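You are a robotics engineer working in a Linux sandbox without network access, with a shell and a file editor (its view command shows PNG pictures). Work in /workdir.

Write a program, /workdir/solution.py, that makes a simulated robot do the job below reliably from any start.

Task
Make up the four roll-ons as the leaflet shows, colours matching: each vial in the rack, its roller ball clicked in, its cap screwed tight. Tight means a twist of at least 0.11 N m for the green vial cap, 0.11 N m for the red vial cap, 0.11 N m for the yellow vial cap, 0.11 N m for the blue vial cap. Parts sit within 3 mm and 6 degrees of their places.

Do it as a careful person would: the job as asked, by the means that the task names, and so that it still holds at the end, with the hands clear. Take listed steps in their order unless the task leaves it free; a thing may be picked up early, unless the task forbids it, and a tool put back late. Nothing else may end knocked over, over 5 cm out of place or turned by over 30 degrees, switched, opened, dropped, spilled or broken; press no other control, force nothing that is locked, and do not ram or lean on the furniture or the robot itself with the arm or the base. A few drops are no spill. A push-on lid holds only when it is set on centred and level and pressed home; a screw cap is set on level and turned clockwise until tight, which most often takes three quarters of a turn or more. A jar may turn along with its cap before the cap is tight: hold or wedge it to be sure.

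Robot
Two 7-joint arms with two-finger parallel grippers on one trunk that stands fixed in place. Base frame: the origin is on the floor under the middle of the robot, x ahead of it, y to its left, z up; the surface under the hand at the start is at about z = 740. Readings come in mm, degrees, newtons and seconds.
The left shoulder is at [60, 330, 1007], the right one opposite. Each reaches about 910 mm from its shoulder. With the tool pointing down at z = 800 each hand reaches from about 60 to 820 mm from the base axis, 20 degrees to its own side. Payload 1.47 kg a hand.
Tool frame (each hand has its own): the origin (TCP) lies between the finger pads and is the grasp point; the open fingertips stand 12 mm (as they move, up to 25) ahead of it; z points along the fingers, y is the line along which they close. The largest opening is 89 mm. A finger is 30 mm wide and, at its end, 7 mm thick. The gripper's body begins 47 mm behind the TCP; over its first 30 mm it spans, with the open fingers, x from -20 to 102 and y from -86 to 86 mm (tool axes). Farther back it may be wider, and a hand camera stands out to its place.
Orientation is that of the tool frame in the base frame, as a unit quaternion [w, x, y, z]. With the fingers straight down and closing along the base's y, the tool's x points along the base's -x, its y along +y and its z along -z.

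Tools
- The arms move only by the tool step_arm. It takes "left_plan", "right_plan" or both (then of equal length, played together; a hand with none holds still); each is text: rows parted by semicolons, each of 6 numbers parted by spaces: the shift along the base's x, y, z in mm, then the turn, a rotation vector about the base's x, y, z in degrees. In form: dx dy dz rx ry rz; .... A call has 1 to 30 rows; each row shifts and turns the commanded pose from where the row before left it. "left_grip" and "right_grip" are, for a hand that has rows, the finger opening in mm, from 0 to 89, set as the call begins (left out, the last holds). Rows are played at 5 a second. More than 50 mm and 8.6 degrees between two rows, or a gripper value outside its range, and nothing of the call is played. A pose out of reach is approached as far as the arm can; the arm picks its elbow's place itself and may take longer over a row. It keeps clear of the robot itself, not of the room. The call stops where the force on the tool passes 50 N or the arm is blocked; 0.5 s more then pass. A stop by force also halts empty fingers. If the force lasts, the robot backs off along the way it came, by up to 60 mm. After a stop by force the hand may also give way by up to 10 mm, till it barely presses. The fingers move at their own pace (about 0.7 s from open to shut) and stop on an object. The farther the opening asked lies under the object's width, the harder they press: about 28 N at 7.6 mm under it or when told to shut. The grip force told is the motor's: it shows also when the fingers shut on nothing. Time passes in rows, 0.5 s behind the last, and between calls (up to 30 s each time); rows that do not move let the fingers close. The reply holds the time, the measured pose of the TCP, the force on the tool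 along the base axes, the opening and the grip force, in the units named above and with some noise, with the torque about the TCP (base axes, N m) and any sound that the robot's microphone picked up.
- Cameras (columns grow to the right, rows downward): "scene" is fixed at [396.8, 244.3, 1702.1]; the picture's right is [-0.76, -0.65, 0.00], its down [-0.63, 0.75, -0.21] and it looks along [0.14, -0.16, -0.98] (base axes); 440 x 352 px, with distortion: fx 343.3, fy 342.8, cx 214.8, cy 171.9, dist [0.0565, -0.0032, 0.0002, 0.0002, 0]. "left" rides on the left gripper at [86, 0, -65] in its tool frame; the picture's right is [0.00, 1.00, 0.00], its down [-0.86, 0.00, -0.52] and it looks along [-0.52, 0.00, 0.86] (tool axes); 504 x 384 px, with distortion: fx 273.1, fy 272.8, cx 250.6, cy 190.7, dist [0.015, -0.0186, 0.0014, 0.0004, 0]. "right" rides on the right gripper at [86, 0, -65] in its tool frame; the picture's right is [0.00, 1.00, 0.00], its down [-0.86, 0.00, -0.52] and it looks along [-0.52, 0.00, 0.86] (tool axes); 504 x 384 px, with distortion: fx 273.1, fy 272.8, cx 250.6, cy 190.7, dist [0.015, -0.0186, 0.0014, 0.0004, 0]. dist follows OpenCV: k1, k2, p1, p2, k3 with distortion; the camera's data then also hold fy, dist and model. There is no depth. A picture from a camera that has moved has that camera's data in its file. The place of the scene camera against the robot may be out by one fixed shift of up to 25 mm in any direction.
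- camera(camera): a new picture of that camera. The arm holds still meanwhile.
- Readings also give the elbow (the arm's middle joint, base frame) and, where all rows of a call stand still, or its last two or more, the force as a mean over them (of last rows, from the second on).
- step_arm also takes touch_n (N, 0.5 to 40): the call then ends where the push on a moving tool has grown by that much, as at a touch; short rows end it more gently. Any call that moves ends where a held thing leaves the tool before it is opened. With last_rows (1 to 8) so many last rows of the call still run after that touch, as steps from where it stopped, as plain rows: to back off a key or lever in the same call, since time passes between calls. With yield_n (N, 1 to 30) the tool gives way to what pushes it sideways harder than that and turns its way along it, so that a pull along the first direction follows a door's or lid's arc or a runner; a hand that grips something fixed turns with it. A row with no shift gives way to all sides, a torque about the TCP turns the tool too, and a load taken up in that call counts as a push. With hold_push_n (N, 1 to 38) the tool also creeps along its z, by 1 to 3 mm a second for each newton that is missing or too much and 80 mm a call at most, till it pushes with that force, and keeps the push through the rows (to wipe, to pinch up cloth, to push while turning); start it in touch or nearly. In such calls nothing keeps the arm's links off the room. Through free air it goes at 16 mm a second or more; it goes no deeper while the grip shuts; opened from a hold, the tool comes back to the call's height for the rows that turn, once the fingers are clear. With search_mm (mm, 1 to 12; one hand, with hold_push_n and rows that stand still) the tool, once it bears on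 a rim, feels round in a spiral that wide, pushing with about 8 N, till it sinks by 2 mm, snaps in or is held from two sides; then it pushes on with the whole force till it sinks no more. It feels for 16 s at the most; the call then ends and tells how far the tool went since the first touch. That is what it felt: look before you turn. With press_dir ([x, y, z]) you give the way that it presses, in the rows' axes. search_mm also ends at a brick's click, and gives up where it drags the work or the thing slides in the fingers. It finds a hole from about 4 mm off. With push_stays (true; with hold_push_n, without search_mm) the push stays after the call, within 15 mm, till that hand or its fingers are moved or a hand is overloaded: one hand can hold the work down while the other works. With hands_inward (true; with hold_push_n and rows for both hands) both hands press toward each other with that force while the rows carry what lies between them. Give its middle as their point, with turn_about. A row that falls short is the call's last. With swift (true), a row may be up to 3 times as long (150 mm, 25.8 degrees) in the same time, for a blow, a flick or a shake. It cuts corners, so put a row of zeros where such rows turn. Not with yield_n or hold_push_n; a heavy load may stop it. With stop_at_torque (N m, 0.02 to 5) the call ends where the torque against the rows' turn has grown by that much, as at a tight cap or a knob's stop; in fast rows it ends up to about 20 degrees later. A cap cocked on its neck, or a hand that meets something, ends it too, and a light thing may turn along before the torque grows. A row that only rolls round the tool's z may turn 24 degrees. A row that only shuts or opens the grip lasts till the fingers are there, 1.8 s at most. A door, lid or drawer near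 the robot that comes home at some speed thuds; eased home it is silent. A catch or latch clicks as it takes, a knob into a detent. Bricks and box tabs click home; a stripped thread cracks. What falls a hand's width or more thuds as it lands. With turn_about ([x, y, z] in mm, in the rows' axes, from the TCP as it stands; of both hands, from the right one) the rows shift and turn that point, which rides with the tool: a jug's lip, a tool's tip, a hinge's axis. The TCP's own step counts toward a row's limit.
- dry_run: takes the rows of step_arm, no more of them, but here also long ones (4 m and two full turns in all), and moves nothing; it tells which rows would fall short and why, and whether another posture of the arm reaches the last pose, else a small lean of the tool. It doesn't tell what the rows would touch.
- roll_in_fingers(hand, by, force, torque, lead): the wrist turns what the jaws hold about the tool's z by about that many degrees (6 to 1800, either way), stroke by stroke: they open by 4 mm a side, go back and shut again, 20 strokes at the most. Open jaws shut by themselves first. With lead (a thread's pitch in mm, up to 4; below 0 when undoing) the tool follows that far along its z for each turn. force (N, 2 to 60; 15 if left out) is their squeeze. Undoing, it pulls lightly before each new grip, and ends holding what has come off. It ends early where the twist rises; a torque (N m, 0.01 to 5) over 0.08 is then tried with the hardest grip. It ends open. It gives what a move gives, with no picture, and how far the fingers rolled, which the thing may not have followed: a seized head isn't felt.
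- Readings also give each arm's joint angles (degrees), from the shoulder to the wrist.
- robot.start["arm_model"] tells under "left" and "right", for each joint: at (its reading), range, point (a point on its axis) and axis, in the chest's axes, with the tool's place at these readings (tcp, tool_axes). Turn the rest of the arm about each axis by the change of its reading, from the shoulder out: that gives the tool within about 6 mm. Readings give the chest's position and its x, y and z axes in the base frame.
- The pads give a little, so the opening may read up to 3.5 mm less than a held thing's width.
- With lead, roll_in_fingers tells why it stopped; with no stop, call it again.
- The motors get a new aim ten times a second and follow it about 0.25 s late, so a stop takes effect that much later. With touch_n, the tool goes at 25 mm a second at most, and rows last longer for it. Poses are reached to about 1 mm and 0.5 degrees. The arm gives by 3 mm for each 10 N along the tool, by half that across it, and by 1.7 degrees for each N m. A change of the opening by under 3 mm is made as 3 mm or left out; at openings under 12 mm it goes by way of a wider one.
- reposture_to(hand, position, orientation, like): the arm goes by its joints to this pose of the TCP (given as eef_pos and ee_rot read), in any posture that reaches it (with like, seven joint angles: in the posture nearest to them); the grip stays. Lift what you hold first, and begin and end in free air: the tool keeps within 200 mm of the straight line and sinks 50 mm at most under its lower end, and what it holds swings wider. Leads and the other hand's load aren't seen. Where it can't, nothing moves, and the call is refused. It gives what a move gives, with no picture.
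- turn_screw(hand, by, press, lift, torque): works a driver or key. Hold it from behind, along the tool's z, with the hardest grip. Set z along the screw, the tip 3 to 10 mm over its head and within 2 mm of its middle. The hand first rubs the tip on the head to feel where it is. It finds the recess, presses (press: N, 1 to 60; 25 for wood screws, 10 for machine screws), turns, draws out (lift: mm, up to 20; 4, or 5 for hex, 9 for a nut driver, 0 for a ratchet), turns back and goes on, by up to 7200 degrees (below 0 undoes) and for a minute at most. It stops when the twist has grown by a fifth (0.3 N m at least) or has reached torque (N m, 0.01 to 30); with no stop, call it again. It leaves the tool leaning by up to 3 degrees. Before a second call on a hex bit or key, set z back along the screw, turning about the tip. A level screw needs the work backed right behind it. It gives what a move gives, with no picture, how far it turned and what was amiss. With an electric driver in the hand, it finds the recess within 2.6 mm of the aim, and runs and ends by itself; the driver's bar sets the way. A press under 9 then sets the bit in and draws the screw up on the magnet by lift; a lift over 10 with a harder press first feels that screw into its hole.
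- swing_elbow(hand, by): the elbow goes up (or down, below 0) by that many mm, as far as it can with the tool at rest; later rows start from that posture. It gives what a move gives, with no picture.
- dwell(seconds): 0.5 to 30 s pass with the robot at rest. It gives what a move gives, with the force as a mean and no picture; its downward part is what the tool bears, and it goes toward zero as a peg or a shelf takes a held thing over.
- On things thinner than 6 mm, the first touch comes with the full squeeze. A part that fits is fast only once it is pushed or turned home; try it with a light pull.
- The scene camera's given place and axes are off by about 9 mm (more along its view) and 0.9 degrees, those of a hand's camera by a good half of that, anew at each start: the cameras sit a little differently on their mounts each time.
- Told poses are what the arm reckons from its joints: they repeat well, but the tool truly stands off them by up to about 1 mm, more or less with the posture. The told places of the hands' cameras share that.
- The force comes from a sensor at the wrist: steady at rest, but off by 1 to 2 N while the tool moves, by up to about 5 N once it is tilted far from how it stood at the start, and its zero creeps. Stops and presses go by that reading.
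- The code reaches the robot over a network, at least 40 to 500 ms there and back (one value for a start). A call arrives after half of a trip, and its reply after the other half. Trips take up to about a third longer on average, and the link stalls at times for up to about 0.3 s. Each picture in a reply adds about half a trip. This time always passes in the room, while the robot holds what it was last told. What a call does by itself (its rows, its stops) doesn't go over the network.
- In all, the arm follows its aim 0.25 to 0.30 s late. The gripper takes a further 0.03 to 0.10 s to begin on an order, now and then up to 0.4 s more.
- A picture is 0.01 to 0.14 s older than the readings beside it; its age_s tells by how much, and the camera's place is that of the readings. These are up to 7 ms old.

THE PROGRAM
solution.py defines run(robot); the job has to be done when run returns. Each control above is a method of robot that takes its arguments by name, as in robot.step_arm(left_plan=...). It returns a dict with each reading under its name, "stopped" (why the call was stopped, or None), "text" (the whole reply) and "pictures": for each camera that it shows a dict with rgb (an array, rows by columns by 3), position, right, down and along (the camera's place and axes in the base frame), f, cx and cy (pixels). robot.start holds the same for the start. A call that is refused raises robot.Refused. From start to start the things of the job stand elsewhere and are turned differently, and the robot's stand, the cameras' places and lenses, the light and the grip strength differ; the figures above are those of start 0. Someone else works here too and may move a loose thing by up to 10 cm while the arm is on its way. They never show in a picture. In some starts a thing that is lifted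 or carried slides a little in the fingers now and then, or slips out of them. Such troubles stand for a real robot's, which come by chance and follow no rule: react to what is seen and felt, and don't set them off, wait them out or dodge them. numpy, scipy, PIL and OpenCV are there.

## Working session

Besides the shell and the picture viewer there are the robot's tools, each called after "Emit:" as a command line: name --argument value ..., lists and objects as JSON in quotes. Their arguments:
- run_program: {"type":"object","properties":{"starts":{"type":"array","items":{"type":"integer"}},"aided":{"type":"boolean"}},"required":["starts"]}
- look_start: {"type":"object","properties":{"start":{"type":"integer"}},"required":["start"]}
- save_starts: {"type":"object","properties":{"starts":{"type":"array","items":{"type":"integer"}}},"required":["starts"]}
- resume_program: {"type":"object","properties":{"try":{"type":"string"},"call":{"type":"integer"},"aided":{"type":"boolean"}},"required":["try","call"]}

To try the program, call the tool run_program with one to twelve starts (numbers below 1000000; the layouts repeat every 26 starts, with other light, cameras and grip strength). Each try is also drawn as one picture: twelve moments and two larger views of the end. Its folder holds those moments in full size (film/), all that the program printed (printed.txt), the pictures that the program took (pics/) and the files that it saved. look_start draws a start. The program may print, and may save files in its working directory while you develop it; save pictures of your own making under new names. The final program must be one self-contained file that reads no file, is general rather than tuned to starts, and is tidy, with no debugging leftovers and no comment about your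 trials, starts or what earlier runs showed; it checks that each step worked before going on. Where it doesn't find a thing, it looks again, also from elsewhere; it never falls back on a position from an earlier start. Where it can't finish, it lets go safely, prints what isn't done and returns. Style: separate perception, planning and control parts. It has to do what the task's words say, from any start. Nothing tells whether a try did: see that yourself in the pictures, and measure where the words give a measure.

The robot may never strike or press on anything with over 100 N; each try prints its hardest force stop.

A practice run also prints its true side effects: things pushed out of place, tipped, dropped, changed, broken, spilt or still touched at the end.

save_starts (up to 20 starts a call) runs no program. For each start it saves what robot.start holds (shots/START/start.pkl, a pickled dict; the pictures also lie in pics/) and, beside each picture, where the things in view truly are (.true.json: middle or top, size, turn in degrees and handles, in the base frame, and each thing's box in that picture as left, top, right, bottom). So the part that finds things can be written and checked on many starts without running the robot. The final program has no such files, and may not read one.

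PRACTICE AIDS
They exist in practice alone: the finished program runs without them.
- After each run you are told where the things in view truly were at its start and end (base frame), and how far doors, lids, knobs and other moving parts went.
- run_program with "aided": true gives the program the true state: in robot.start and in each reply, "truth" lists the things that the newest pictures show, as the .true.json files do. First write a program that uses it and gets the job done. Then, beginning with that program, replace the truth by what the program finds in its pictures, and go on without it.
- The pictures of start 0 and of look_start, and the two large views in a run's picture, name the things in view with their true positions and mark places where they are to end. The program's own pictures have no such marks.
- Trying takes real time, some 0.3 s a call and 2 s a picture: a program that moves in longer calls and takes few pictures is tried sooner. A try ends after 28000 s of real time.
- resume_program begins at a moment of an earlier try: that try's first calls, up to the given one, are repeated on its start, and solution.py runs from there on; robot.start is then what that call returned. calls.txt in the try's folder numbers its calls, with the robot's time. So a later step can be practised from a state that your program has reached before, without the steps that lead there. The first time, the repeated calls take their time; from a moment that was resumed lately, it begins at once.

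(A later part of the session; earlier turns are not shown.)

```bash
cd /workdir && ls && wc -l src/*.py tmp/*.py
```

```text
build.sh
pics
runs
shots
solution.py
src
start0
tmp
xb.sh
  109 src/a_geometry.py
  117 src/b_models.py
  201 src/c_vision.py
  164 src/d_fixtures.py
  113 src/f_arm.py
   93 src/g_world.py
  145 src/h_motion.py
   98 src/j_control.py
   77 src/k_job.py
   53 tmp/base.py
   68 tmp/cal0.py
   68 tmp/cal1.py
   74 tmp/cal2.py
   19 tmp/col.py
   24 tmp/dev.py
   30 tmp/f.py
    8 tmp/f2.py
   12 tmp/fake.py
   26 tmp/kin.py
   19 tmp/logwrap.py
   16 tmp/m.py
   15 tmp/mont.py
   23 tmp/rp.py
   42 tmp/shape.py
    6 tmp/t.py
   13 tmp/t2.py
   17 tmp/tab.py
   19 tmp/vl.py
   15 tmp/x.py
   35 tmp/xb.py
 1719 total
```

```bash
cd /workdir && cat src/a_geometry.py src/b_models.py src/c_vision.py
```

```text
"""Makes up the four roll-ons: vials into the rack, roller balls clicked in, caps screwed tight.

Lengths are in mm, angles in degrees, forces in N. A pose is a 4 x 4 matrix, in the robot's base
frame unless its name says otherwise. A part's frame has its origin in the middle of its lower end
(as it stands in the finished roll-on) and its z along its axis.
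"""
import functools
import itertools
from dataclasses import dataclass, field

import cv2
import numpy as np
from scipy.ndimage import map_coordinates
from scipy.optimize import least_squares, minimize
from scipy.spatial.transform import Rotation


# ======================================================================================
# Geometry
# ======================================================================================

X, Y, Z = np.eye(3)


def unit(v):
    v = np.asarray(v, float)
    return v / np.maximum(np.linalg.norm(v, axis=-1, keepdims=True), 1e-12)


def pose_of(axes=None, origin=(0, 0, 0)):
    pose = np.eye(4)
    if axes is not None:
        pose[:3, :3] = axes
    pose[:3, 3] = origin
    return pose


def shift(vector):
    return pose_of(origin=vector)


def turn(rotation_vector, about=(0, 0, 0)):
    axes = cv2.Rodrigues(np.radians(np.asarray(rotation_vector, float)))[0]
    return pose_of(axes, about - axes @ about)


def twist(values):
    """Pose from a shift and a rotation vector, six numbers in all."""
    return shift(values[:3]) @ turn(values[3:6])


def inverse(pose):
    return pose_of(pose[:3, :3].T, -pose[:3, :3].T @ pose[:3, 3])


def apply(pose, points):
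    return np.asarray(points, float) @ pose[:3, :3].T + pose[:3, 3]


def apply_each(poses, points):
    """The points as each of several poses places them."""
    poses = np.asarray(poses)
    return points @ np.swapaxes(poses[..., :3, :3], -1, -2) + poses[..., None, :3, 3]


def rotation_between(start, end):
    """Rotation vector, in the base axes, that turns one pose's axes into another's."""
    return Rotation.from_matrix(end[:3, :3] @ start[:3, :3].T).as_rotvec(degrees=True)


def angle_between(a, b):
    return np.degrees(np.arccos(np.clip(np.sum(unit(a) * unit(b), axis=-1), -1, 1)))


def distance(a, b):
    return float(np.linalg.norm(np.asarray(a) - b))


def heading_of(vector):
    return np.degrees(np.arctan2(vector[1], vector[0]))


def level(heading):
    return np.array([np.cos(np.radians(heading)), np.sin(np.radians(heading)), 0.0])


def frame(z_axis, y_hint, origin=(0, 0, 0)):
    z_axis = unit(z_axis)
    x_axis = unit(np.cross(y_hint, z_axis))
    return pose_of(np.column_stack([x_axis, np.cross(z_axis, x_axis), z_axis]), origin)


def hand_pose(origin, yaw=0.0, pitch=0.0):
    """Tool pointing down; yaw 0 has the camera toward the robot, a positive pitch raises it."""
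    return shift(origin) @ turn(yaw * Z) @ turn((180 + pitch) * Y)


def ramp(x, zero, one):
    return np.clip((x - zero) / (one - zero), 0, 1)


def wrap(angles):
    return (angles + 180) % 360 - 180


def between(start, end, share):
    """The pose that lies this share of the way along a straight move."""
    return (shift(share * (end[:3, 3] - start[:3, 3]))
            @ turn(share * rotation_between(start, end), start[:3, 3]) @ start)


# ======================================================================================
# What is known of the kit and of the gripper
# ======================================================================================

HANDS = ("left", "right")
COLOURS = ("green", "red", "yellow", "blue")        # in the order of the rack's pockets

TABLE_Z = 740.0
BOARD_SIZE = np.array([260.0, 580.0, 8.0])          # its frame lies in the middle of its top
BOARD_Z = TABLE_Z + BOARD_SIZE[2]
SOCKETS = [(85.0, y, 5.0) for y in (-75.0, -25.0, 25.0, 75.0)]      # low rings on the board
LEAFLET_WIDTH, LEAFLET_SLOPE, LEAFLET_LEAN = 420.0, 297.0, 27.0     # frame: middle of its foot
RACK_SIZE = np.array([210.0, 80.0, 34.0])           # its frame lies in the middle of its top
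POCKET_X = dict(zip(COLOURS, (-75.0, -25.0, 25.0, 75.0)))
POCKET_Y, POCKET_DEPTH = 10.0, 23.0
LABEL_Y, LABEL_SIZE = -24.0, (44.0, 22.0)

PAINT, GLASS, WHITE, PLAIN = 1, 2, 3, 0             # what a surface of a part looks like


@dataclass(frozen=True)
class Segment:
    """A slice of a part along its axis: round, or square with the radius as half its side."""
    low: float
    high: float
    radius: float
    look: int
    square: bool = False
    top_radius: float = None

    def outline(self):
        angles = np.radians(np.arange(45, 405, 90 if self.square else 15))
        ring = np.column_stack([np.cos(angles), np.sin(angles)]) * (2 ** 0.5 if self.square else 1)
        ends = ((self.radius, self.low), (self.top_radius or self.radius, self.high))
        return np.vstack([np.column_stack([r * ring, np.full(len(ring), z)]) for r, z in ends])


@dataclass(frozen=True)
class Kind:
    name: str
    length: float
    radius: float
    painted_middle: float
    seat_height: float      # of its lower end above the vial's foot, when it is home
    segments: tuple

    @property
    def square(self):
        return self.segments[0].square

    @property
    def bulk(self):
        """Low end, high end, radius and squareness of each stretch of one thickness."""
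        groups = itertools.groupby(self.segments, lambda segment: (segment.radius, segment.square))
        return [(same[0].low, same[-1].high, *shape) for shape, group in groups for same in [list(group)]]

    @property
    def spheres(self):
        """Spheres along the axis that fill the part: rows of x, y, z and radius."""
        heights = np.linspace(self.radius, self.length - self.radius, 5)
        return np.array([(0, 0, z, self.radius) for z in heights])


VIAL = Kind("vial", 72.0, 12.0, 33.5, 0.0, (
    Segment(0, 14, 12, GLASS, True), Segment(14, 53, 12, PAINT, True),
    Segment(53, 57, 12, GLASS, True), Segment(57, 72, 8.5, GLASS)))
ROLLER = Kind("roller ball", 24.0, 7.5, 14.0, 63.5, (
    Segment(0, 9, 5, WHITE), Segment(9, 19, 7.5, PAINT), Segment(19, 23, 5, PLAIN, top_radius=3)))
CAP = Kind("cap", 35.0, 12.0, 17.5, 58.0, (
    Segment(0, 33, 12, PAINT), Segment(33, 35, 12, PAINT, top_radius=10.5)))
KINDS = (VIAL, ROLLER, CAP)

OPEN = 89.0
PAD_HALF_WIDTH = 15.0
CAMERA_MOUNT = frame((-0.5173, 0, 0.8558), (-0.8558, 0, -0.5173), (86.26, 0, -64.65))


def fingertip(gap):
    """How far the fingertips stand ahead of the TCP at this opening."""
    return float(np.interp(gap, (0, 15, 24, 30, 40, 55, 70, 89),
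                           (24.6, 25.5, 25.4, 25.1, 24.3, 22.4, 19.1, 12.6)))


@functools.cache
def gripper_spheres(gap, coarse=False):
    """Spheres that cover the gripper at an opening: rows of x, y, z and radius, in its frame."""
    tip, half = fingertip(gap), gap / 2
    knuckle = np.array([0, half + 10, tip - 50, 18])
    joint = np.array([0, np.interp(gap, (0, 24, 50, 89), (38, 50, 61, 73)),
                      np.interp(gap, (0, 24, 50, 89), (-43, -47, -52, -68)), 20])
    side = [knuckle, joint, (knuckle + joint) / 2, (0, 12, -71, 27), (0, 36, -71, 27),
            (0, 14, -100, 33), (0, 28, -100, 33), (0, 14, -130, 40), (-46, 15, -102, 26)]
    if coarse:
        side += [(x, half + 4, tip - back, 10) for x in (-8, 8) for back in (8, 26)]
    else:
        side += [(x, half + 3.5, tip - back, 3.5) for x in np.linspace(-12.5, 12.5, 7)
                 for back in (3.5, 7.5, 12, 18, 25, 33)]
        side += [(x, half + 7, tip - back, 6.5) for x in (-5, 5) for back in (16, 23, 30, 37)]
    side = np.array(side, float)
    return np.vstack([side, side * (1, -1, 1, 1), (93, 0, -83, 32), (55, 0, -105, 18)])


@dataclass(eq=False)
class Part:
    kind: Kind
    colour: str
    pose: np.ndarray = None         # None while it is not known
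    placed: bool = False

    def __str__(self):
        return f"{self.colour} {self.kind.name}"

    @property
    def middle(self):
        return apply(self.pose, self.kind.length / 2 * Z)


# ======================================================================================
# Perception: pictures
# ======================================================================================

def blur(image, sigma):
    return cv2.GaussianBlur(image, (0, 0), sigma)


def sample(image, pixels):
    """Bilinear values of an image at (column, row) places; channels, if any, come last."""
    where = [pixels[..., 1], pixels[..., 0]]
    if image.ndim == 2:
        return map_coordinates(image, where, order=1, mode="nearest")
    return np.stack([sample(image[..., c], pixels) for c in range(image.shape[2])], axis=-1)


def classify(rgb):
    """Masks of the four paints, of amber glass and of dark things."""
    hue, saturation, value = cv2.split(cv2.cvtColor(blur(rgb, 0.6) / 255, cv2.COLOR_RGB2HSV))
    hue = (hue + 60) % 360 - 60

    def band(low, high, least_saturation, least_value=0.08):
        return (hue > low) & (hue < high) & (saturation > least_saturation) & (value > least_value)

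    return {"green": band(76, 130, 0.36), "red": band(-20, 13, 0.52),
            "yellow": band(31, 52, 0.68, 0.12), "blue": band(190, 245, 0.22),
            "glass": band(13, 27, 0.55, 0.04), "dark": (value < 0.2) & (saturation < 0.6)}


def matte(rgb, mask):
    """A mask with its boundary made exact, by unmixing the colours on its two sides."""
    square = np.ones((3, 3), np.uint8)
    mask = mask.astype(np.uint8)
    inside = np.maximum(cv2.erode(mask, square), 0.02 * mask).astype(np.float32)
    outside = 1 - cv2.dilate(mask, square).astype(np.float32)
    front, back = (blur(rgb * w[..., None], 1.3) / (blur(w, 1.3)[..., None] + 1e-6)
                   for w in (inside, outside))
    contrast = front - back
    share = np.sum((rgb - back) * contrast, axis=2) / (np.sum(contrast ** 2, axis=2) + 1e-3)
    return np.where(inside == 1, 1, np.where(outside == 1, 0, np.clip(share, 0, 1)))


class View:
    """A hand camera's picture, with the tool's pose and opening when it was taken."""

    def __init__(self, picture, hand, tool, gap, mounts):
        self.rgb = picture["rgb"].astype(np.float32)
        self.size = np.array(self.rgb.shape[1::-1])
        self.focal = np.array([picture["f"], picture.get("fy", picture["f"])])
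        self.centre = np.array([picture["cx"], picture["cy"]])
        self.distortion = np.array(picture.get("dist", np.zeros(5)), float)
        self.hand, self.tool, self.gap, self.mounts = hand, tool, gap, mounts
        self.masks = classify(self.rgb)
        self.painted = np.any([self.masks[colour] for colour in COLOURS], axis=0)

    @property
    def camera(self):
        return self.tool @ self.mounts[self.hand]

    @property
    def eye(self):
        return self.camera[:3, 3]

    def project(self, points, camera=None):
        camera = self.camera if camera is None else camera
        local = (np.asarray(points, float) - camera[:3, 3]) @ camera[:3, :3]
        xy = np.clip(local[..., :2] / np.maximum(local[..., 2:], 1.0), -1.6, 1.6)
        x, y = xy[..., 0], xy[..., 1]
        k1, k2, p1, p2, k3 = self.distortion
        r2 = x * x + y * y
        bent = xy * (1 + r2 * (k1 + r2 * (k2 + r2 * k3)))[..., None]
        bent[..., 0] += 2 * p1 * x * y + p2 * (r2 + 2 * x * x)
        bent[..., 1] += 2 * p2 * x * y + p1 * (r2 + 2 * y * y)
        return bent * self.focal + self.centre

    def rays(self, pixels):
        plain = (np.asarray(pixels, float).reshape(-1, 1, 2) - self.centre) / self.focal
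        xy = cv2.undistortPoints(plain, np.eye(3), self.distortion)[:, 0]
        return unit(np.column_stack([xy, np.ones(len(xy))]) @ self.camera[:3, :3].T)

    def on_plane(self, pixels, height):
        rays = self.rays(pixels)
        return self.eye + rays * ((height - self.eye[2]) / np.minimum(rays[:, 2:], -1e-3))

    def blobs(self, colour, least_area=10):
        """Middle pixel and area of each patch of one paint."""
        mask = cv2.morphologyEx(np.uint8(self.masks[colour]), cv2.MORPH_CLOSE, np.ones((3, 3)))
        _, _, stats, middles = cv2.connectedComponentsWithStats(mask)
        large = stats[1:, cv2.CC_STAT_AREA] >= least_area
        return middles[1:][large], stats[1:, cv2.CC_STAT_AREA][large]

    def tone(self, name):
        """A picture that is high on the named surface and low on what surrounds it."""
        if name in COLOURS:
            return blur(np.float32(cv2.morphologyEx(
                np.uint8(self.masks[name]), cv2.MORPH_CLOSE, np.ones((3, 3)))), 1.0)
        red, green, blue = cv2.split(np.log(blur(self.rgb, 1.0) + 4))
        return 5 * (green - red) if name == "board" else 3 * (blue - red)

    def scale_at(self, point):
        """Pixels for each mm at a point."""
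        return self.focal[0] / max((point - self.eye) @ self.camera[:3, 2], 1.0)

    def contains(self, pixels, border=3):
        return np.all((pixels > border) & (pixels < self.size - 1 - border), axis=-1)

    def silhouette(self, solids, grow=0):
        """Mask of convex solids, each given by its corners."""
        mask = np.zeros(self.rgb.shape[:2], np.uint8)
        for corners in solids:
            if np.min((corners - self.eye) @ self.camera[:3, 2]) > 5:
                hull = cv2.convexHull(np.int32(self.project(corners) * 16))
                cv2.fillConvexPoly(mask, hull, 1, shift=4)
        return cv2.dilate(mask, np.ones((2 * grow + 1,) * 2, np.uint8)).astype(bool)

    def fingers(self, grow=2):
        """Mask of the hand's own fingers."""
        blocks = ((16, 0, 7.5, 0, 42), (11, 0, 14, 8, 42), (15, 0, 24, 38, 62))
        return self.silhouette([
            apply(self.tool, list(itertools.product(
                (-half, half), side * (self.gap / 2 + np.array([inner, outer])),
                fingertip(self.gap) - np.array([front, back]))))
            for side in (-1, 1) for half, inner, outer, front, back in blocks], grow)


# ======================================================================================
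# Perception: fitting a part's shape to pictures
# ======================================================================================

class Evidence:
    """How much each pixel around a part speaks for each of its looks, in one view."""

    def __init__(self, view, kind, colour, middle, slack=8.0, hidden=None):
        self.view, self.kind, self.camera = view, kind, view.camera
        self.outlines = [segment.outline() for segment in kind.segments]
        self.corners = np.vstack(self.outlines)
        self.breaks = np.cumsum([len(o) for o in self.outlines])[:-1]
        self.scale = view.scale_at(middle)
        reach = (0.75 * kind.length + slack) * self.scale + 4
        pixel = view.project(middle)
        self.low = np.clip(pixel - reach, 0, view.size - 4).astype(int)
        high = np.maximum(np.clip(pixel + reach, 0, view.size).astype(int), self.low + 4)
        window = np.s_[self.low[1]:high[1], self.low[0]:high[0]]
        rgb, masks = view.rgb[window], {name: m[window] for name, m in view.masks.items()}

        paint = matte(rgb, masks[colour])
        others = np.any([masks[c] for c in COLOURS if c != colour], axis=0)
        open_view = ~others & ~(view.fingers() if hidden is None else hidden)[window]
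        layers = np.zeros((4,) + paint.shape, np.float32)
        layers[PAINT] = 2 * paint - 1
        if kind is VIAL:
            glass = matte(rgb, cv2.medianBlur(np.uint8(masks["glass"] | masks["dark"]), 3))
            layers[GLASS] = 0.7 * (2 * glass * (1 - paint) - 1)
        if kind is ROLLER:
            blueness = rgb[..., 2] / (np.median(rgb[..., 2]) + 1)
            layers[WHITE] = 0.5 * (2 * ramp(blueness, 1.0, 1.5) * (1 - paint) - 1)
        self.zoom = max(1, int(190 / reach / 2 + 0.5))
        layers = [cv2.resize(layer, None, fx=self.zoom, fy=self.zoom) for layer in layers * open_view]
        self.shape = layers[0].shape
        self.layers = np.reshape(layers, -1)
        self.open_view = cv2.resize(np.uint8(open_view), self.shape[::-1]).astype(bool)
        self.index = np.arange(layers[0].size, dtype=np.int32)
        self.area = 1 / (self.zoom * self.scale) ** 2

    def draw(self, pose):
        """The looks that the part would show at a pose, pixel by pixel."""
        pixels = self.view.project(apply(pose, self.corners), self.camera)
        pixels = (pixels - self.low + 0.5) * self.zoom - 0.5
        eye = (self.camera[:3, 3] - pose[:3, 3]) @ pose[:3, 2]
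        pieces = sorted(zip(self.kind.segments, np.split(pixels, self.breaks)),
                        key=lambda piece: -max(piece[0].low - eye, eye - piece[0].high))
        canvas = np.zeros(self.shape, np.uint8)
        for segment, corners in pieces:
            outward = corners - corners.mean(axis=0)
            corners = corners - 0.5 * unit(outward)         # the fill includes its boundary
            cv2.fillConvexPoly(canvas, cv2.convexHull(np.int32(corners * 16)), segment.look, shift=4)
        return canvas

    def score(self, pose):
        """The area, in square mm, that agrees with the pose, less the area that does not."""
        looks = self.draw(pose).ravel()
        return self.area * float(self.layers[looks * np.int32(looks.size) + self.index].sum())

    def agreement(self, pose):
        """The share of the paint in plain view that is confirmed, and that paint's area."""
        paint = (self.draw(pose) == PAINT) & self.open_view
        votes = self.layers.reshape(4, *self.shape)[PAINT][paint]
        return (float(np.mean(votes > 0)) if len(votes) else 0.0), len(votes) * self.area


def search(cost, steps, rounds=2):
    """Minimum of a cost near zero, by simplex searches that begin with these step sizes."""
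    best = np.zeros(len(steps))
    for scale in (1.0, 0.4, 0.2)[:rounds]:
        simplex = np.vstack([best, best + scale * np.diag(steps)])
        result = minimize(cost, best, method="Nelder-Mead", options={
            "initial_simplex": simplex, "xatol": 0.08, "fatol": 0.3, "maxfev": 50 * len(steps)})
        best = result.x
    return best, result.fun
```

```bash
cd /workdir && cat src/d_fixtures.py src/f_arm.py src/g_world.py
```

```text
# ======================================================================================
# Perception: board, leaflet and rack, and the cameras' mounts, from straight edges
# ======================================================================================

@dataclass
class Border:
    """Points on the edges of one flat surface, in the frame of the thing that has it."""
    tone: str
    points: np.ndarray
    outward: np.ndarray
    along: np.ndarray


def rectangle(tone, pose, size, spacing, sides=(X, -X, Y, -Y)):
    points, outward = [], []
    for side in sides:
        along, half = np.cross(Z, side), np.append(size[:2], 0) / 2
        reach = np.abs(along) @ half - 3
        for offset in np.linspace(-reach, reach, int(2 * reach / spacing) + 2):
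            points.append(side * half + offset * along)
            outward.append(side)
    axes = pose[:3, :3].T
    return Border(tone, apply(pose, points), outward @ axes, np.cross(Z, outward) @ axes)


LEAFLET_FACE = turn((LEAFLET_LEAN - 90) * Y) @ shift(LEAFLET_SLOPE / 2 * X)
BOARD_BORDERS = [rectangle("board", np.eye(4), BOARD_SIZE, 22)]
LEAFLET_BORDERS = [rectangle("paper", LEAFLET_FACE, (LEAFLET_SLOPE, LEAFLET_WIDTH), 16, (-X, Y, -Y))]
LABEL_BORDERS = [rectangle(colour, shift((x, LABEL_Y, 0)), LABEL_SIZE, 4)
                 for colour, x in POCKET_X.items()]
RACK_BORDERS = LABEL_BORDERS + [rectangle("stone", np.eye(4), RACK_SIZE, 9)]


def look_up(image, pixels):
    columns, rows = np.moveaxis(np.int32(np.clip(pixels + 0.5, 0, np.array(image.shape[::-1]) - 1)), -1, 0)
    return image[rows, columns]


def contrasts(views, borders, poses, reach):
    """For each pose, how many points of the borders show their step in tone."""
    total = np.zeros(len(poses))
    for view, border in itertools.product(views, borders):
        tone = view.tone(border.tone)
        foreign = view.fingers(4) | (view.painted & (border.tone not in COLOURS))
        step, valid = 0, True
        for sign in (1, -1):
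            points = border.points - sign * reach * border.outward
            pixels = view.project(apply_each(poses, points))
            step = step + sign * look_up(tone, pixels)
            valid = valid & view.contains(pixels) & ~look_up(foreign, pixels)
        total += np.sum(np.clip(step, -0.7, 0.7) / 0.7 * valid, axis=1)
    return total


def flat_poses(around, xs, ys, turns):
    return np.array([around @ shift((x, y, 0)) @ spin for spin in (turn(t * Z) for t in turns)
                     for x in xs for y in ys])


def find_edges(view, pose, border, reach, hidden):
    """Where a border's points really show: their numbers, pixels and directions in the picture."""
    points, outward = apply(pose, border.points), border.outward @ pose[:3, :3].T
    pixels = view.project(points)
    tangents = view.project(apply(pose, border.points + border.along)) - pixels
    normals = unit(tangents[:, ::-1] * (1, -1))
    normals *= np.sign(np.sum(normals * (view.project(points + outward) - pixels), axis=1))[:, None]

    def profiles(image, offsets):
        return sample(image, pixels[:, None] + offsets[..., None] * normals[:, None])

    if border.tone == "stone":          # only the far edges of the rack's top stand out
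        found = np.zeros(len(points))
        valid = (np.sum((view.eye - points) * outward, axis=1) < 0) & (reach <= 2)
    else:
        offsets = np.arange(-reach, reach + 0.1, 0.5)
        falls = -np.gradient(profiles(view.tone(border.tone), offsets[None]), axis=1)
        falls *= np.exp(-0.5 * (offsets / reach) ** 2)
        found, valid = offsets[falls.argmax(axis=1)], falls.max(axis=1) > 0.04
    if reach <= 2:
        offsets = np.linspace(-2, 2, 17)
        for _ in range(3):
            colours = profiles(view.rgb, found[:, None] + offsets)
            step = colours[:, :1] - colours[:, -1:]
            inside = np.sum((colours - colours[:, -1:]) * step, axis=2) / (np.sum(step ** 2, axis=2) + 1e-6)
            found = found + np.clip(np.trapezoid(inside, offsets, axis=1) - 2, -1, 1)
        valid &= np.linalg.norm(step[:, 0], axis=1) > 0.2 * np.linalg.norm(colours[:, 0], axis=1)
    pixels = pixels + found[:, None] * normals
    valid &= view.contains(pixels, 4) & ~look_up(hidden, pixels) & ((points - view.eye) @ view.camera[:3, 2] > 40)
    return border.points[valid], pixels[valid], normals[valid]


def fit_borders(views, pose, borders, reaches, stiffness, occluders=(), calibrate=False):
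    """A thing's pose, drawn onto its edges in the views; also tells the edge points that agree.

    The stiffness holds each of the six freedoms to the first pose. With calibrate, the mounts
    of the views' cameras are fitted along with it.
    """
    hands = sorted({view.hand for view in views}) if calibrate else []
    stiffness = np.concatenate([stiffness] + [[0.05] * 3 + [0.3] * 3] * len(hands))
    first_mounts = {view.hand: view.mounts[view.hand] for view in views}
    hidden = [view.fingers(3) | view.silhouette(occluders, 3) for view in views]

    def unpack(values):
        moved = {hand: first_mounts[hand] @ twist(values[6 * k + 6:6 * k + 12])
                 for k, hand in enumerate(hands)}
        return pose @ twist(values[:6]), {**first_mounts, **moved}

    def misses(values):
        fitted, mounts = unpack(values)
        return np.concatenate([
            np.sum((view.project(apply(fitted, points), view.tool @ mounts[view.hand]) - pixels) * normals, axis=1)
            for view, (points, pixels, normals) in zip(views, edges)])

    values = np.zeros(len(stiffness))
    for reach in reaches:
        edges = [[np.concatenate(column) for column in zip(*(
            find_edges(view, unpack(values)[0], border, reach, mask) for border in borders))]
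            for view, mask in zip(views, hidden)]
        values = least_squares(lambda v: np.append(misses(v), stiffness * v), values, loss="cauchy",
                               f_scale=0.25 * reach, diff_step=1e-4, xtol=1e-4, ftol=1e-4).x
        views[0].mounts.update(unpack(values)[1])
    return unpack(values)[0], int(np.sum(np.abs(misses(values)) < 0.4 * reaches[-1]))


FLAT = np.array([0.02, 0.02, 100, 100, 100, 0.05])
FREE = np.array([0.02, 0.02, 0.1, 0.3, 0.3, 0.05])


def find_board(views):
    poses = flat_poses(shift((630, 0, BOARD_Z)), range(-110, 111, 10), range(-260, 261, 10), range(-10, 11, 2))
    scores = contrasts(views, BOARD_BORDERS, poses, 9)
    if scores.max() < 20:
        return None
    return fit_borders(views, poses[scores.argmax()], BOARD_BORDERS, (8, 4), FLAT)[0]


def find_leaflet(views, board):
    behind = board @ shift((BOARD_SIZE[0] / 2, 0, -BOARD_SIZE[2]))
    poses = flat_poses(behind, range(5, 80, 5), range(-80, 81, 5), range(-8, 9, 2))
    scores = contrasts(views, LEAFLET_BORDERS, poses, 5)
    if scores.max() < 15:
        return None
    return fit_borders(views, poses[scores.argmax()], LEAFLET_BORDERS, (5, 3), FLAT)[0]


def find_rack(views, board):
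    """The rack's rough pose, from pairs of paint patches as far apart as its labels."""
    poses = []
    for view in views:
        seeds = [(POCKET_X[colour], view.on_plane(pixel, BOARD_Z + RACK_SIZE[2])[0])
                 for colour in COLOURS for pixel in view.blobs(colour, 40)[0]]
        seeds = [seed for seed in seeds if apply(inverse(board), seed[1])[0] < BOARD_SIZE[0] / 2 + 15]
        for (x1, first), (x2, second) in itertools.combinations(seeds, 2):
            if x2 > x1 and abs(distance(first, second) / (x2 - x1) - 1) < 0.2:
                poses.append(shift((first + second) / 2) @ turn(heading_of(second - first) * Z)
                             @ shift((-(x1 + x2) / 2, -LABEL_Y, 0)))
    if not poses:
        return None
    scores = np.max([contrasts([view], LABEL_BORDERS, np.array(poses), 4) for view in views], axis=0)
    if scores.max() < 0.4 * sum(len(border.points) for border in LABEL_BORDERS):
        return None
    return poses[scores.argmax()]


# ======================================================================================
# Planning: the arms
# ======================================================================================

def spins(axis, angles):
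    """Rotation matrices about one axis, for an array of angles."""
    cross = np.cross(np.eye(3), axis)
    angles = np.radians(angles)[..., None, None]
    return np.eye(3) + np.sin(angles) * cross + (1 - np.cos(angles)) * (cross @ cross)


class Arm:
    """Kinematics of one arm: joints about z and y in turn, with offsets at elbow and wrist."""

    def __init__(self, model, chest):
        self.limits = np.array(model["range"], float) + (14, -14)
        self.limits[3, 1], self.limits[5] = 155, (-55, 128)     # the arm must not fold onto itself
        self.points = apply(chest, model["point"])
        self.axes = unit(model["axis"]) @ chest[:3, :3].T
        tool_axes = Rotation.from_matrix(np.transpose(model["tool_axes"])).as_matrix()
        self.tool = chest @ pose_of(tool_axes, model["tcp"])
        tool, points, links = self.forward(-np.array(model["at"], float))
        self.axes = np.round([link @ axis for link, axis in zip(links, self.axes)])
        self.tool, self.points = tool, points
        self.shoulder = points[0]

    def forward(self, joints):
        """Tool poses, joint points and link axes for postures (joint angles come last)."""
        joints = np.asarray(joints, float)
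        axes, origin, points, links = np.eye(3), np.zeros(3), [], []
        for k in range(7):
            point = np.broadcast_to(axes @ self.points[k] + origin, joints.shape[:-1] + (3,))
            axes = axes @ spins(self.axes[k], joints[..., k])
            origin = point - axes @ self.points[k]
            points.append(point)
            links.append(axes)
        tool = np.zeros(joints.shape[:-1] + (4, 4))
        tool[..., :3, :3], tool[..., 3, 3] = axes @ self.tool[:3, :3], 1
        tool[..., :3, 3] = axes @ self.tool[:3, 3] + origin
        return tool, np.stack(points, axis=-2), np.stack(links, axis=-3)

    def postures(self, tool):
        """Postures that put the tool at a pose, sampled over the last joint's angle."""
        upper, fore = self.points[3] - self.shoulder, self.points[5] - self.points[3]
        upper, fore, sense = upper * (1, 0, 1), fore * (1, 0, 1), self.axes[0, 2]
        roll = np.tile(np.arange(-170.0, 171.0, 4.0), 2)
        branch = np.repeat([1.0, -1.0], len(roll) // 2)
        wrist_axes = tool[:3, :3] @ self.tool[:3, :3].T @ spins(self.axes[6], -roll)
        span = tool[:3, 3] - wrist_axes @ (self.tool[:3, 3] - self.points[5]) - self.shoulder
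        bend = ((np.sum(span ** 2, axis=1) - upper @ upper - fore @ fore)
                / (2 * np.linalg.norm(upper) * np.linalg.norm(fore)))
        elbow = np.arccos(np.clip(bend, -1, 1)) + np.arctan2(*upper[::2]) - np.arctan2(*fore[::2])
        flat = upper + spins(Y, np.degrees(elbow)) @ fore
        cone = elbow - np.arctan2(flat[:, 0], flat[:, 2])
        line, hinge = unit(span), wrist_axes[:, :, 1]
        along = np.sum(line * hinge, axis=1)
        across = hinge - along[:, None] * line
        share = -along / (np.tan(cone) * np.linalg.norm(across, axis=1) + 1e-9)
        valid = (np.abs(bend) < 0.985) & (np.abs(share) < 1)
        side = (share[:, None] * unit(across) + np.cross(line, unit(across))
                * (branch * np.sqrt(np.maximum(1 - share ** 2, 0)))[:, None])
        forearm = np.cos(cone)[:, None] * line + np.sin(cone)[:, None] * side
        normal = np.cross(line, side)
        fore_axes = np.stack([np.cross(normal, forearm), normal, forearm], axis=2)
        arm = fore_axes @ spins(Y, -np.degrees(elbow))
        wrist = fore_axes.transpose(0, 2, 1) @ wrist_axes
        found = []
        for flip in (1, -1):
            found.append(np.degrees(np.column_stack([
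                sense * np.arctan2(flip * arm[:, 1, 2], flip * arm[:, 0, 2]),
                flip * np.arccos(np.clip(arm[:, 2, 2], -1, 1)),
                sense * np.arctan2(flip * arm[:, 2, 1], -flip * arm[:, 2, 0]), elbow,
                sense * np.arctan2(-wrist[:, 0, 1], wrist[:, 1, 1]),
                np.arctan2(-wrist[:, 2, 0], wrist[:, 2, 2]), np.radians(roll)]))[valid])
        found = np.vstack(found)
        return found[self.room(found) > 0]

    def room(self, joints):
        """The angle left to the nearest joint limit."""
        return np.min(np.minimum(joints - self.limits[:, 0], self.limits[:, 1] - joints), axis=-1)

    def strain(self, joints):
        """A cost, comparable to degrees of travel, of postures near the limits or with a low elbow."""
        room = np.minimum(joints - self.limits[:, 0], self.limits[:, 1] - joints)
        return (40 * np.sum(ramp(room, 25, 0) ** 2, axis=-1) + 60 * ramp(joints[..., 3], 55, 33) ** 2
                + 60 * ramp(np.abs(joints[..., 1]), 50, 100) + 40 * ramp(np.abs(joints[..., 5]), 25, 0))

    def follow(self, joints, pose):
        """The nearest postures that take the tool on to a pose, and by how much they miss it."""
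        for _ in range(4):
            tool, points, links = self.forward(joints)
            axes = np.einsum("nkij,kj->nki", links, self.axes)
            slopes = np.concatenate([np.cross(axes, tool[:, None, :3, 3] - points) / 200, axes], axis=2)
            tilt = np.cross(tool[:, :3, :3], pose[:3, :3], axisa=1, axisb=0).sum(axis=1) / 2
            miss = np.concatenate([(pose[:3, 3] - tool[:, :3, 3]) / 200, tilt], axis=1)
            normal = slopes.transpose(0, 2, 1) @ slopes + 1e-3 * np.eye(6)
            joints = joints + np.degrees(slopes @ np.linalg.solve(normal, miss[..., None]))[..., 0]
        return joints, 200 * np.linalg.norm(miss, axis=1)

    LINK_RADII = np.array([65.0] * 3 + [75.0] + [60.0] * 2 + [46.0] * 5 + [46.0] * 2 + [42.0] * 3)

    def links(self, joints):
        """Centres of spheres that cover the arm, up to the gripper."""
        tool, points, links = self.forward(joints)
        elbow, wrist, forearm = points[..., 3, :], points[..., 5, :], links[..., 3, :, 2]
        tcp, ahead = tool[..., :3, 3], tool[..., :3, 2]
        centres = [self.shoulder + share * (elbow - self.shoulder) for share in (0.25, 0.5, 0.75, 1)]
        centres += [wrist - back * forearm for back in (290, 235, 180, 135, 90, 45, 0)]
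        centres += [wrist + share * (tcp - 247 * ahead - wrist) for share in (0.5, 1)]
        centres += [tcp - back * ahead for back in (215, 185, 155)]
        return np.stack(centres, axis=-2)


# ======================================================================================
# Planning: what stands where
# ======================================================================================

@dataclass
class Solid:
    """A box or a cylinder about its pose's z, grown on all sides by a skin."""
    pose: np.ndarray
    half: np.ndarray
    round: bool = False
    skin: float = 0.0

    def distances(self, points):
        local = np.abs((points - self.pose[:3, 3]) @ self.pose[:3, :3])
        if self.round:
            local = np.stack([np.hypot(local[..., 0], local[..., 1]), local[..., 2]], axis=-1)
        excess = local - (self.half[1:] if self.round else self.half)
        outside = np.sqrt(np.sum(np.maximum(excess, 0) ** 2, axis=-1))
        return outside + np.minimum(excess.max(axis=-1), 0) - self.skin

    def corners(self):
        return apply(self.pose, self.half * np.array(list(itertools.product((-1, 1), repeat=3))))


def block(pose, low, high):
    low, high = np.array(low, float), np.array(high, float)
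    return Solid(pose @ shift((low + high) / 2), (high - low) / 2)


def clearance(solids, centres, radii, enough=60.0):
    """The least distance, up to what is enough, between each set of spheres and the solids."""
    least = np.full(centres.shape[:-2], enough)
    points = centres.reshape(-1, 3)
    middle = (points.min(axis=0) + points.max(axis=0)) / 2
    reach = distance(points.max(axis=0), middle) + np.max(radii) + enough
    for solid in solids:
        if solid.distances(middle) < reach:
            least = np.minimum(least, np.min(solid.distances(centres) - radii, axis=-1))
    return least


def solids_of(part):
    return [Solid(part.pose @ shift((low + high) / 2 * Z), np.array([radius, radius, (high - low) / 2]), not square)
            for low, high, radius, square in part.kind.bulk]


class World:
    """What has been seen so far."""

    def __init__(self):
        self.board = self.leaflet = self.rack = None
        self.surveyed = False
        self.parts = {(kind, colour): Part(kind, colour) for kind in KINDS for colour in COLOURS}

    def room(self):
        """The table (with all that may stand on it, until it is surveyed) and the room's bounds."""
        table = [block(shift(TABLE_Z * Z), (-2000, -2000, -200), (2000, 2000, 0 if self.surveyed else 95))]
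        if self.board is None:
            return table
        spot = shift(np.append(self.board[:2, 3], TABLE_Z))
        return table + [
            block(spot, (-2000, -900, 0), (2000, -590, 2000)),      # side wall
            block(spot, (330, -2000, 0), (700, 2000, 2000)),        # back wall
            block(spot, (-90, 540, 0), (400, 1500, 155)),           # sideboard
            block(spot, (40, -600, 0), (300, -435, 100))]           # the corner with the laundry

    def fixtures(self):
        solids = []
        if self.board is not None:
            solids.append(Solid(self.board @ shift(-BOARD_SIZE[2] / 2 * Z), BOARD_SIZE / 2))
            solids += [Solid(self.board @ shift(spot), np.array([10.0, 10, 5]), True) for spot in SOCKETS]
            leaflet, width = self.leaflet, LEAFLET_WIDTH / 2 + 5
            if leaflet is None:
                leaflet, width = self.board @ shift((BOARD_SIZE[0] / 2 + 20, 0, -BOARD_SIZE[2])), width + 70
            solids.append(block(leaflet @ LEAFLET_FACE, (-LEAFLET_SLOPE / 2 - 40, -width, -60),
                                (LEAFLET_SLOPE / 2 + 5, width, 1)))
        if self.rack is not None:
            solids.append(Solid(self.rack @ shift(-RACK_SIZE[2] / 2 * Z), RACK_SIZE / 2))
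        return solids

    def known(self, without=()):
        return [part for part in self.parts.values() if part.pose is not None and part not in without]

    def solids(self, without=()):
        return self.room() + self.fixtures() + [s for part in self.known(without) for s in solids_of(part)]

    def seat(self, part):
        """The pose in which a part is to end."""
        if part.kind is VIAL:
            return self.rack @ shift((POCKET_X[part.colour], POCKET_Y, -POCKET_DEPTH))
        return self.parts[VIAL, part.colour].pose @ shift(part.kind.seat_height * Z)
```

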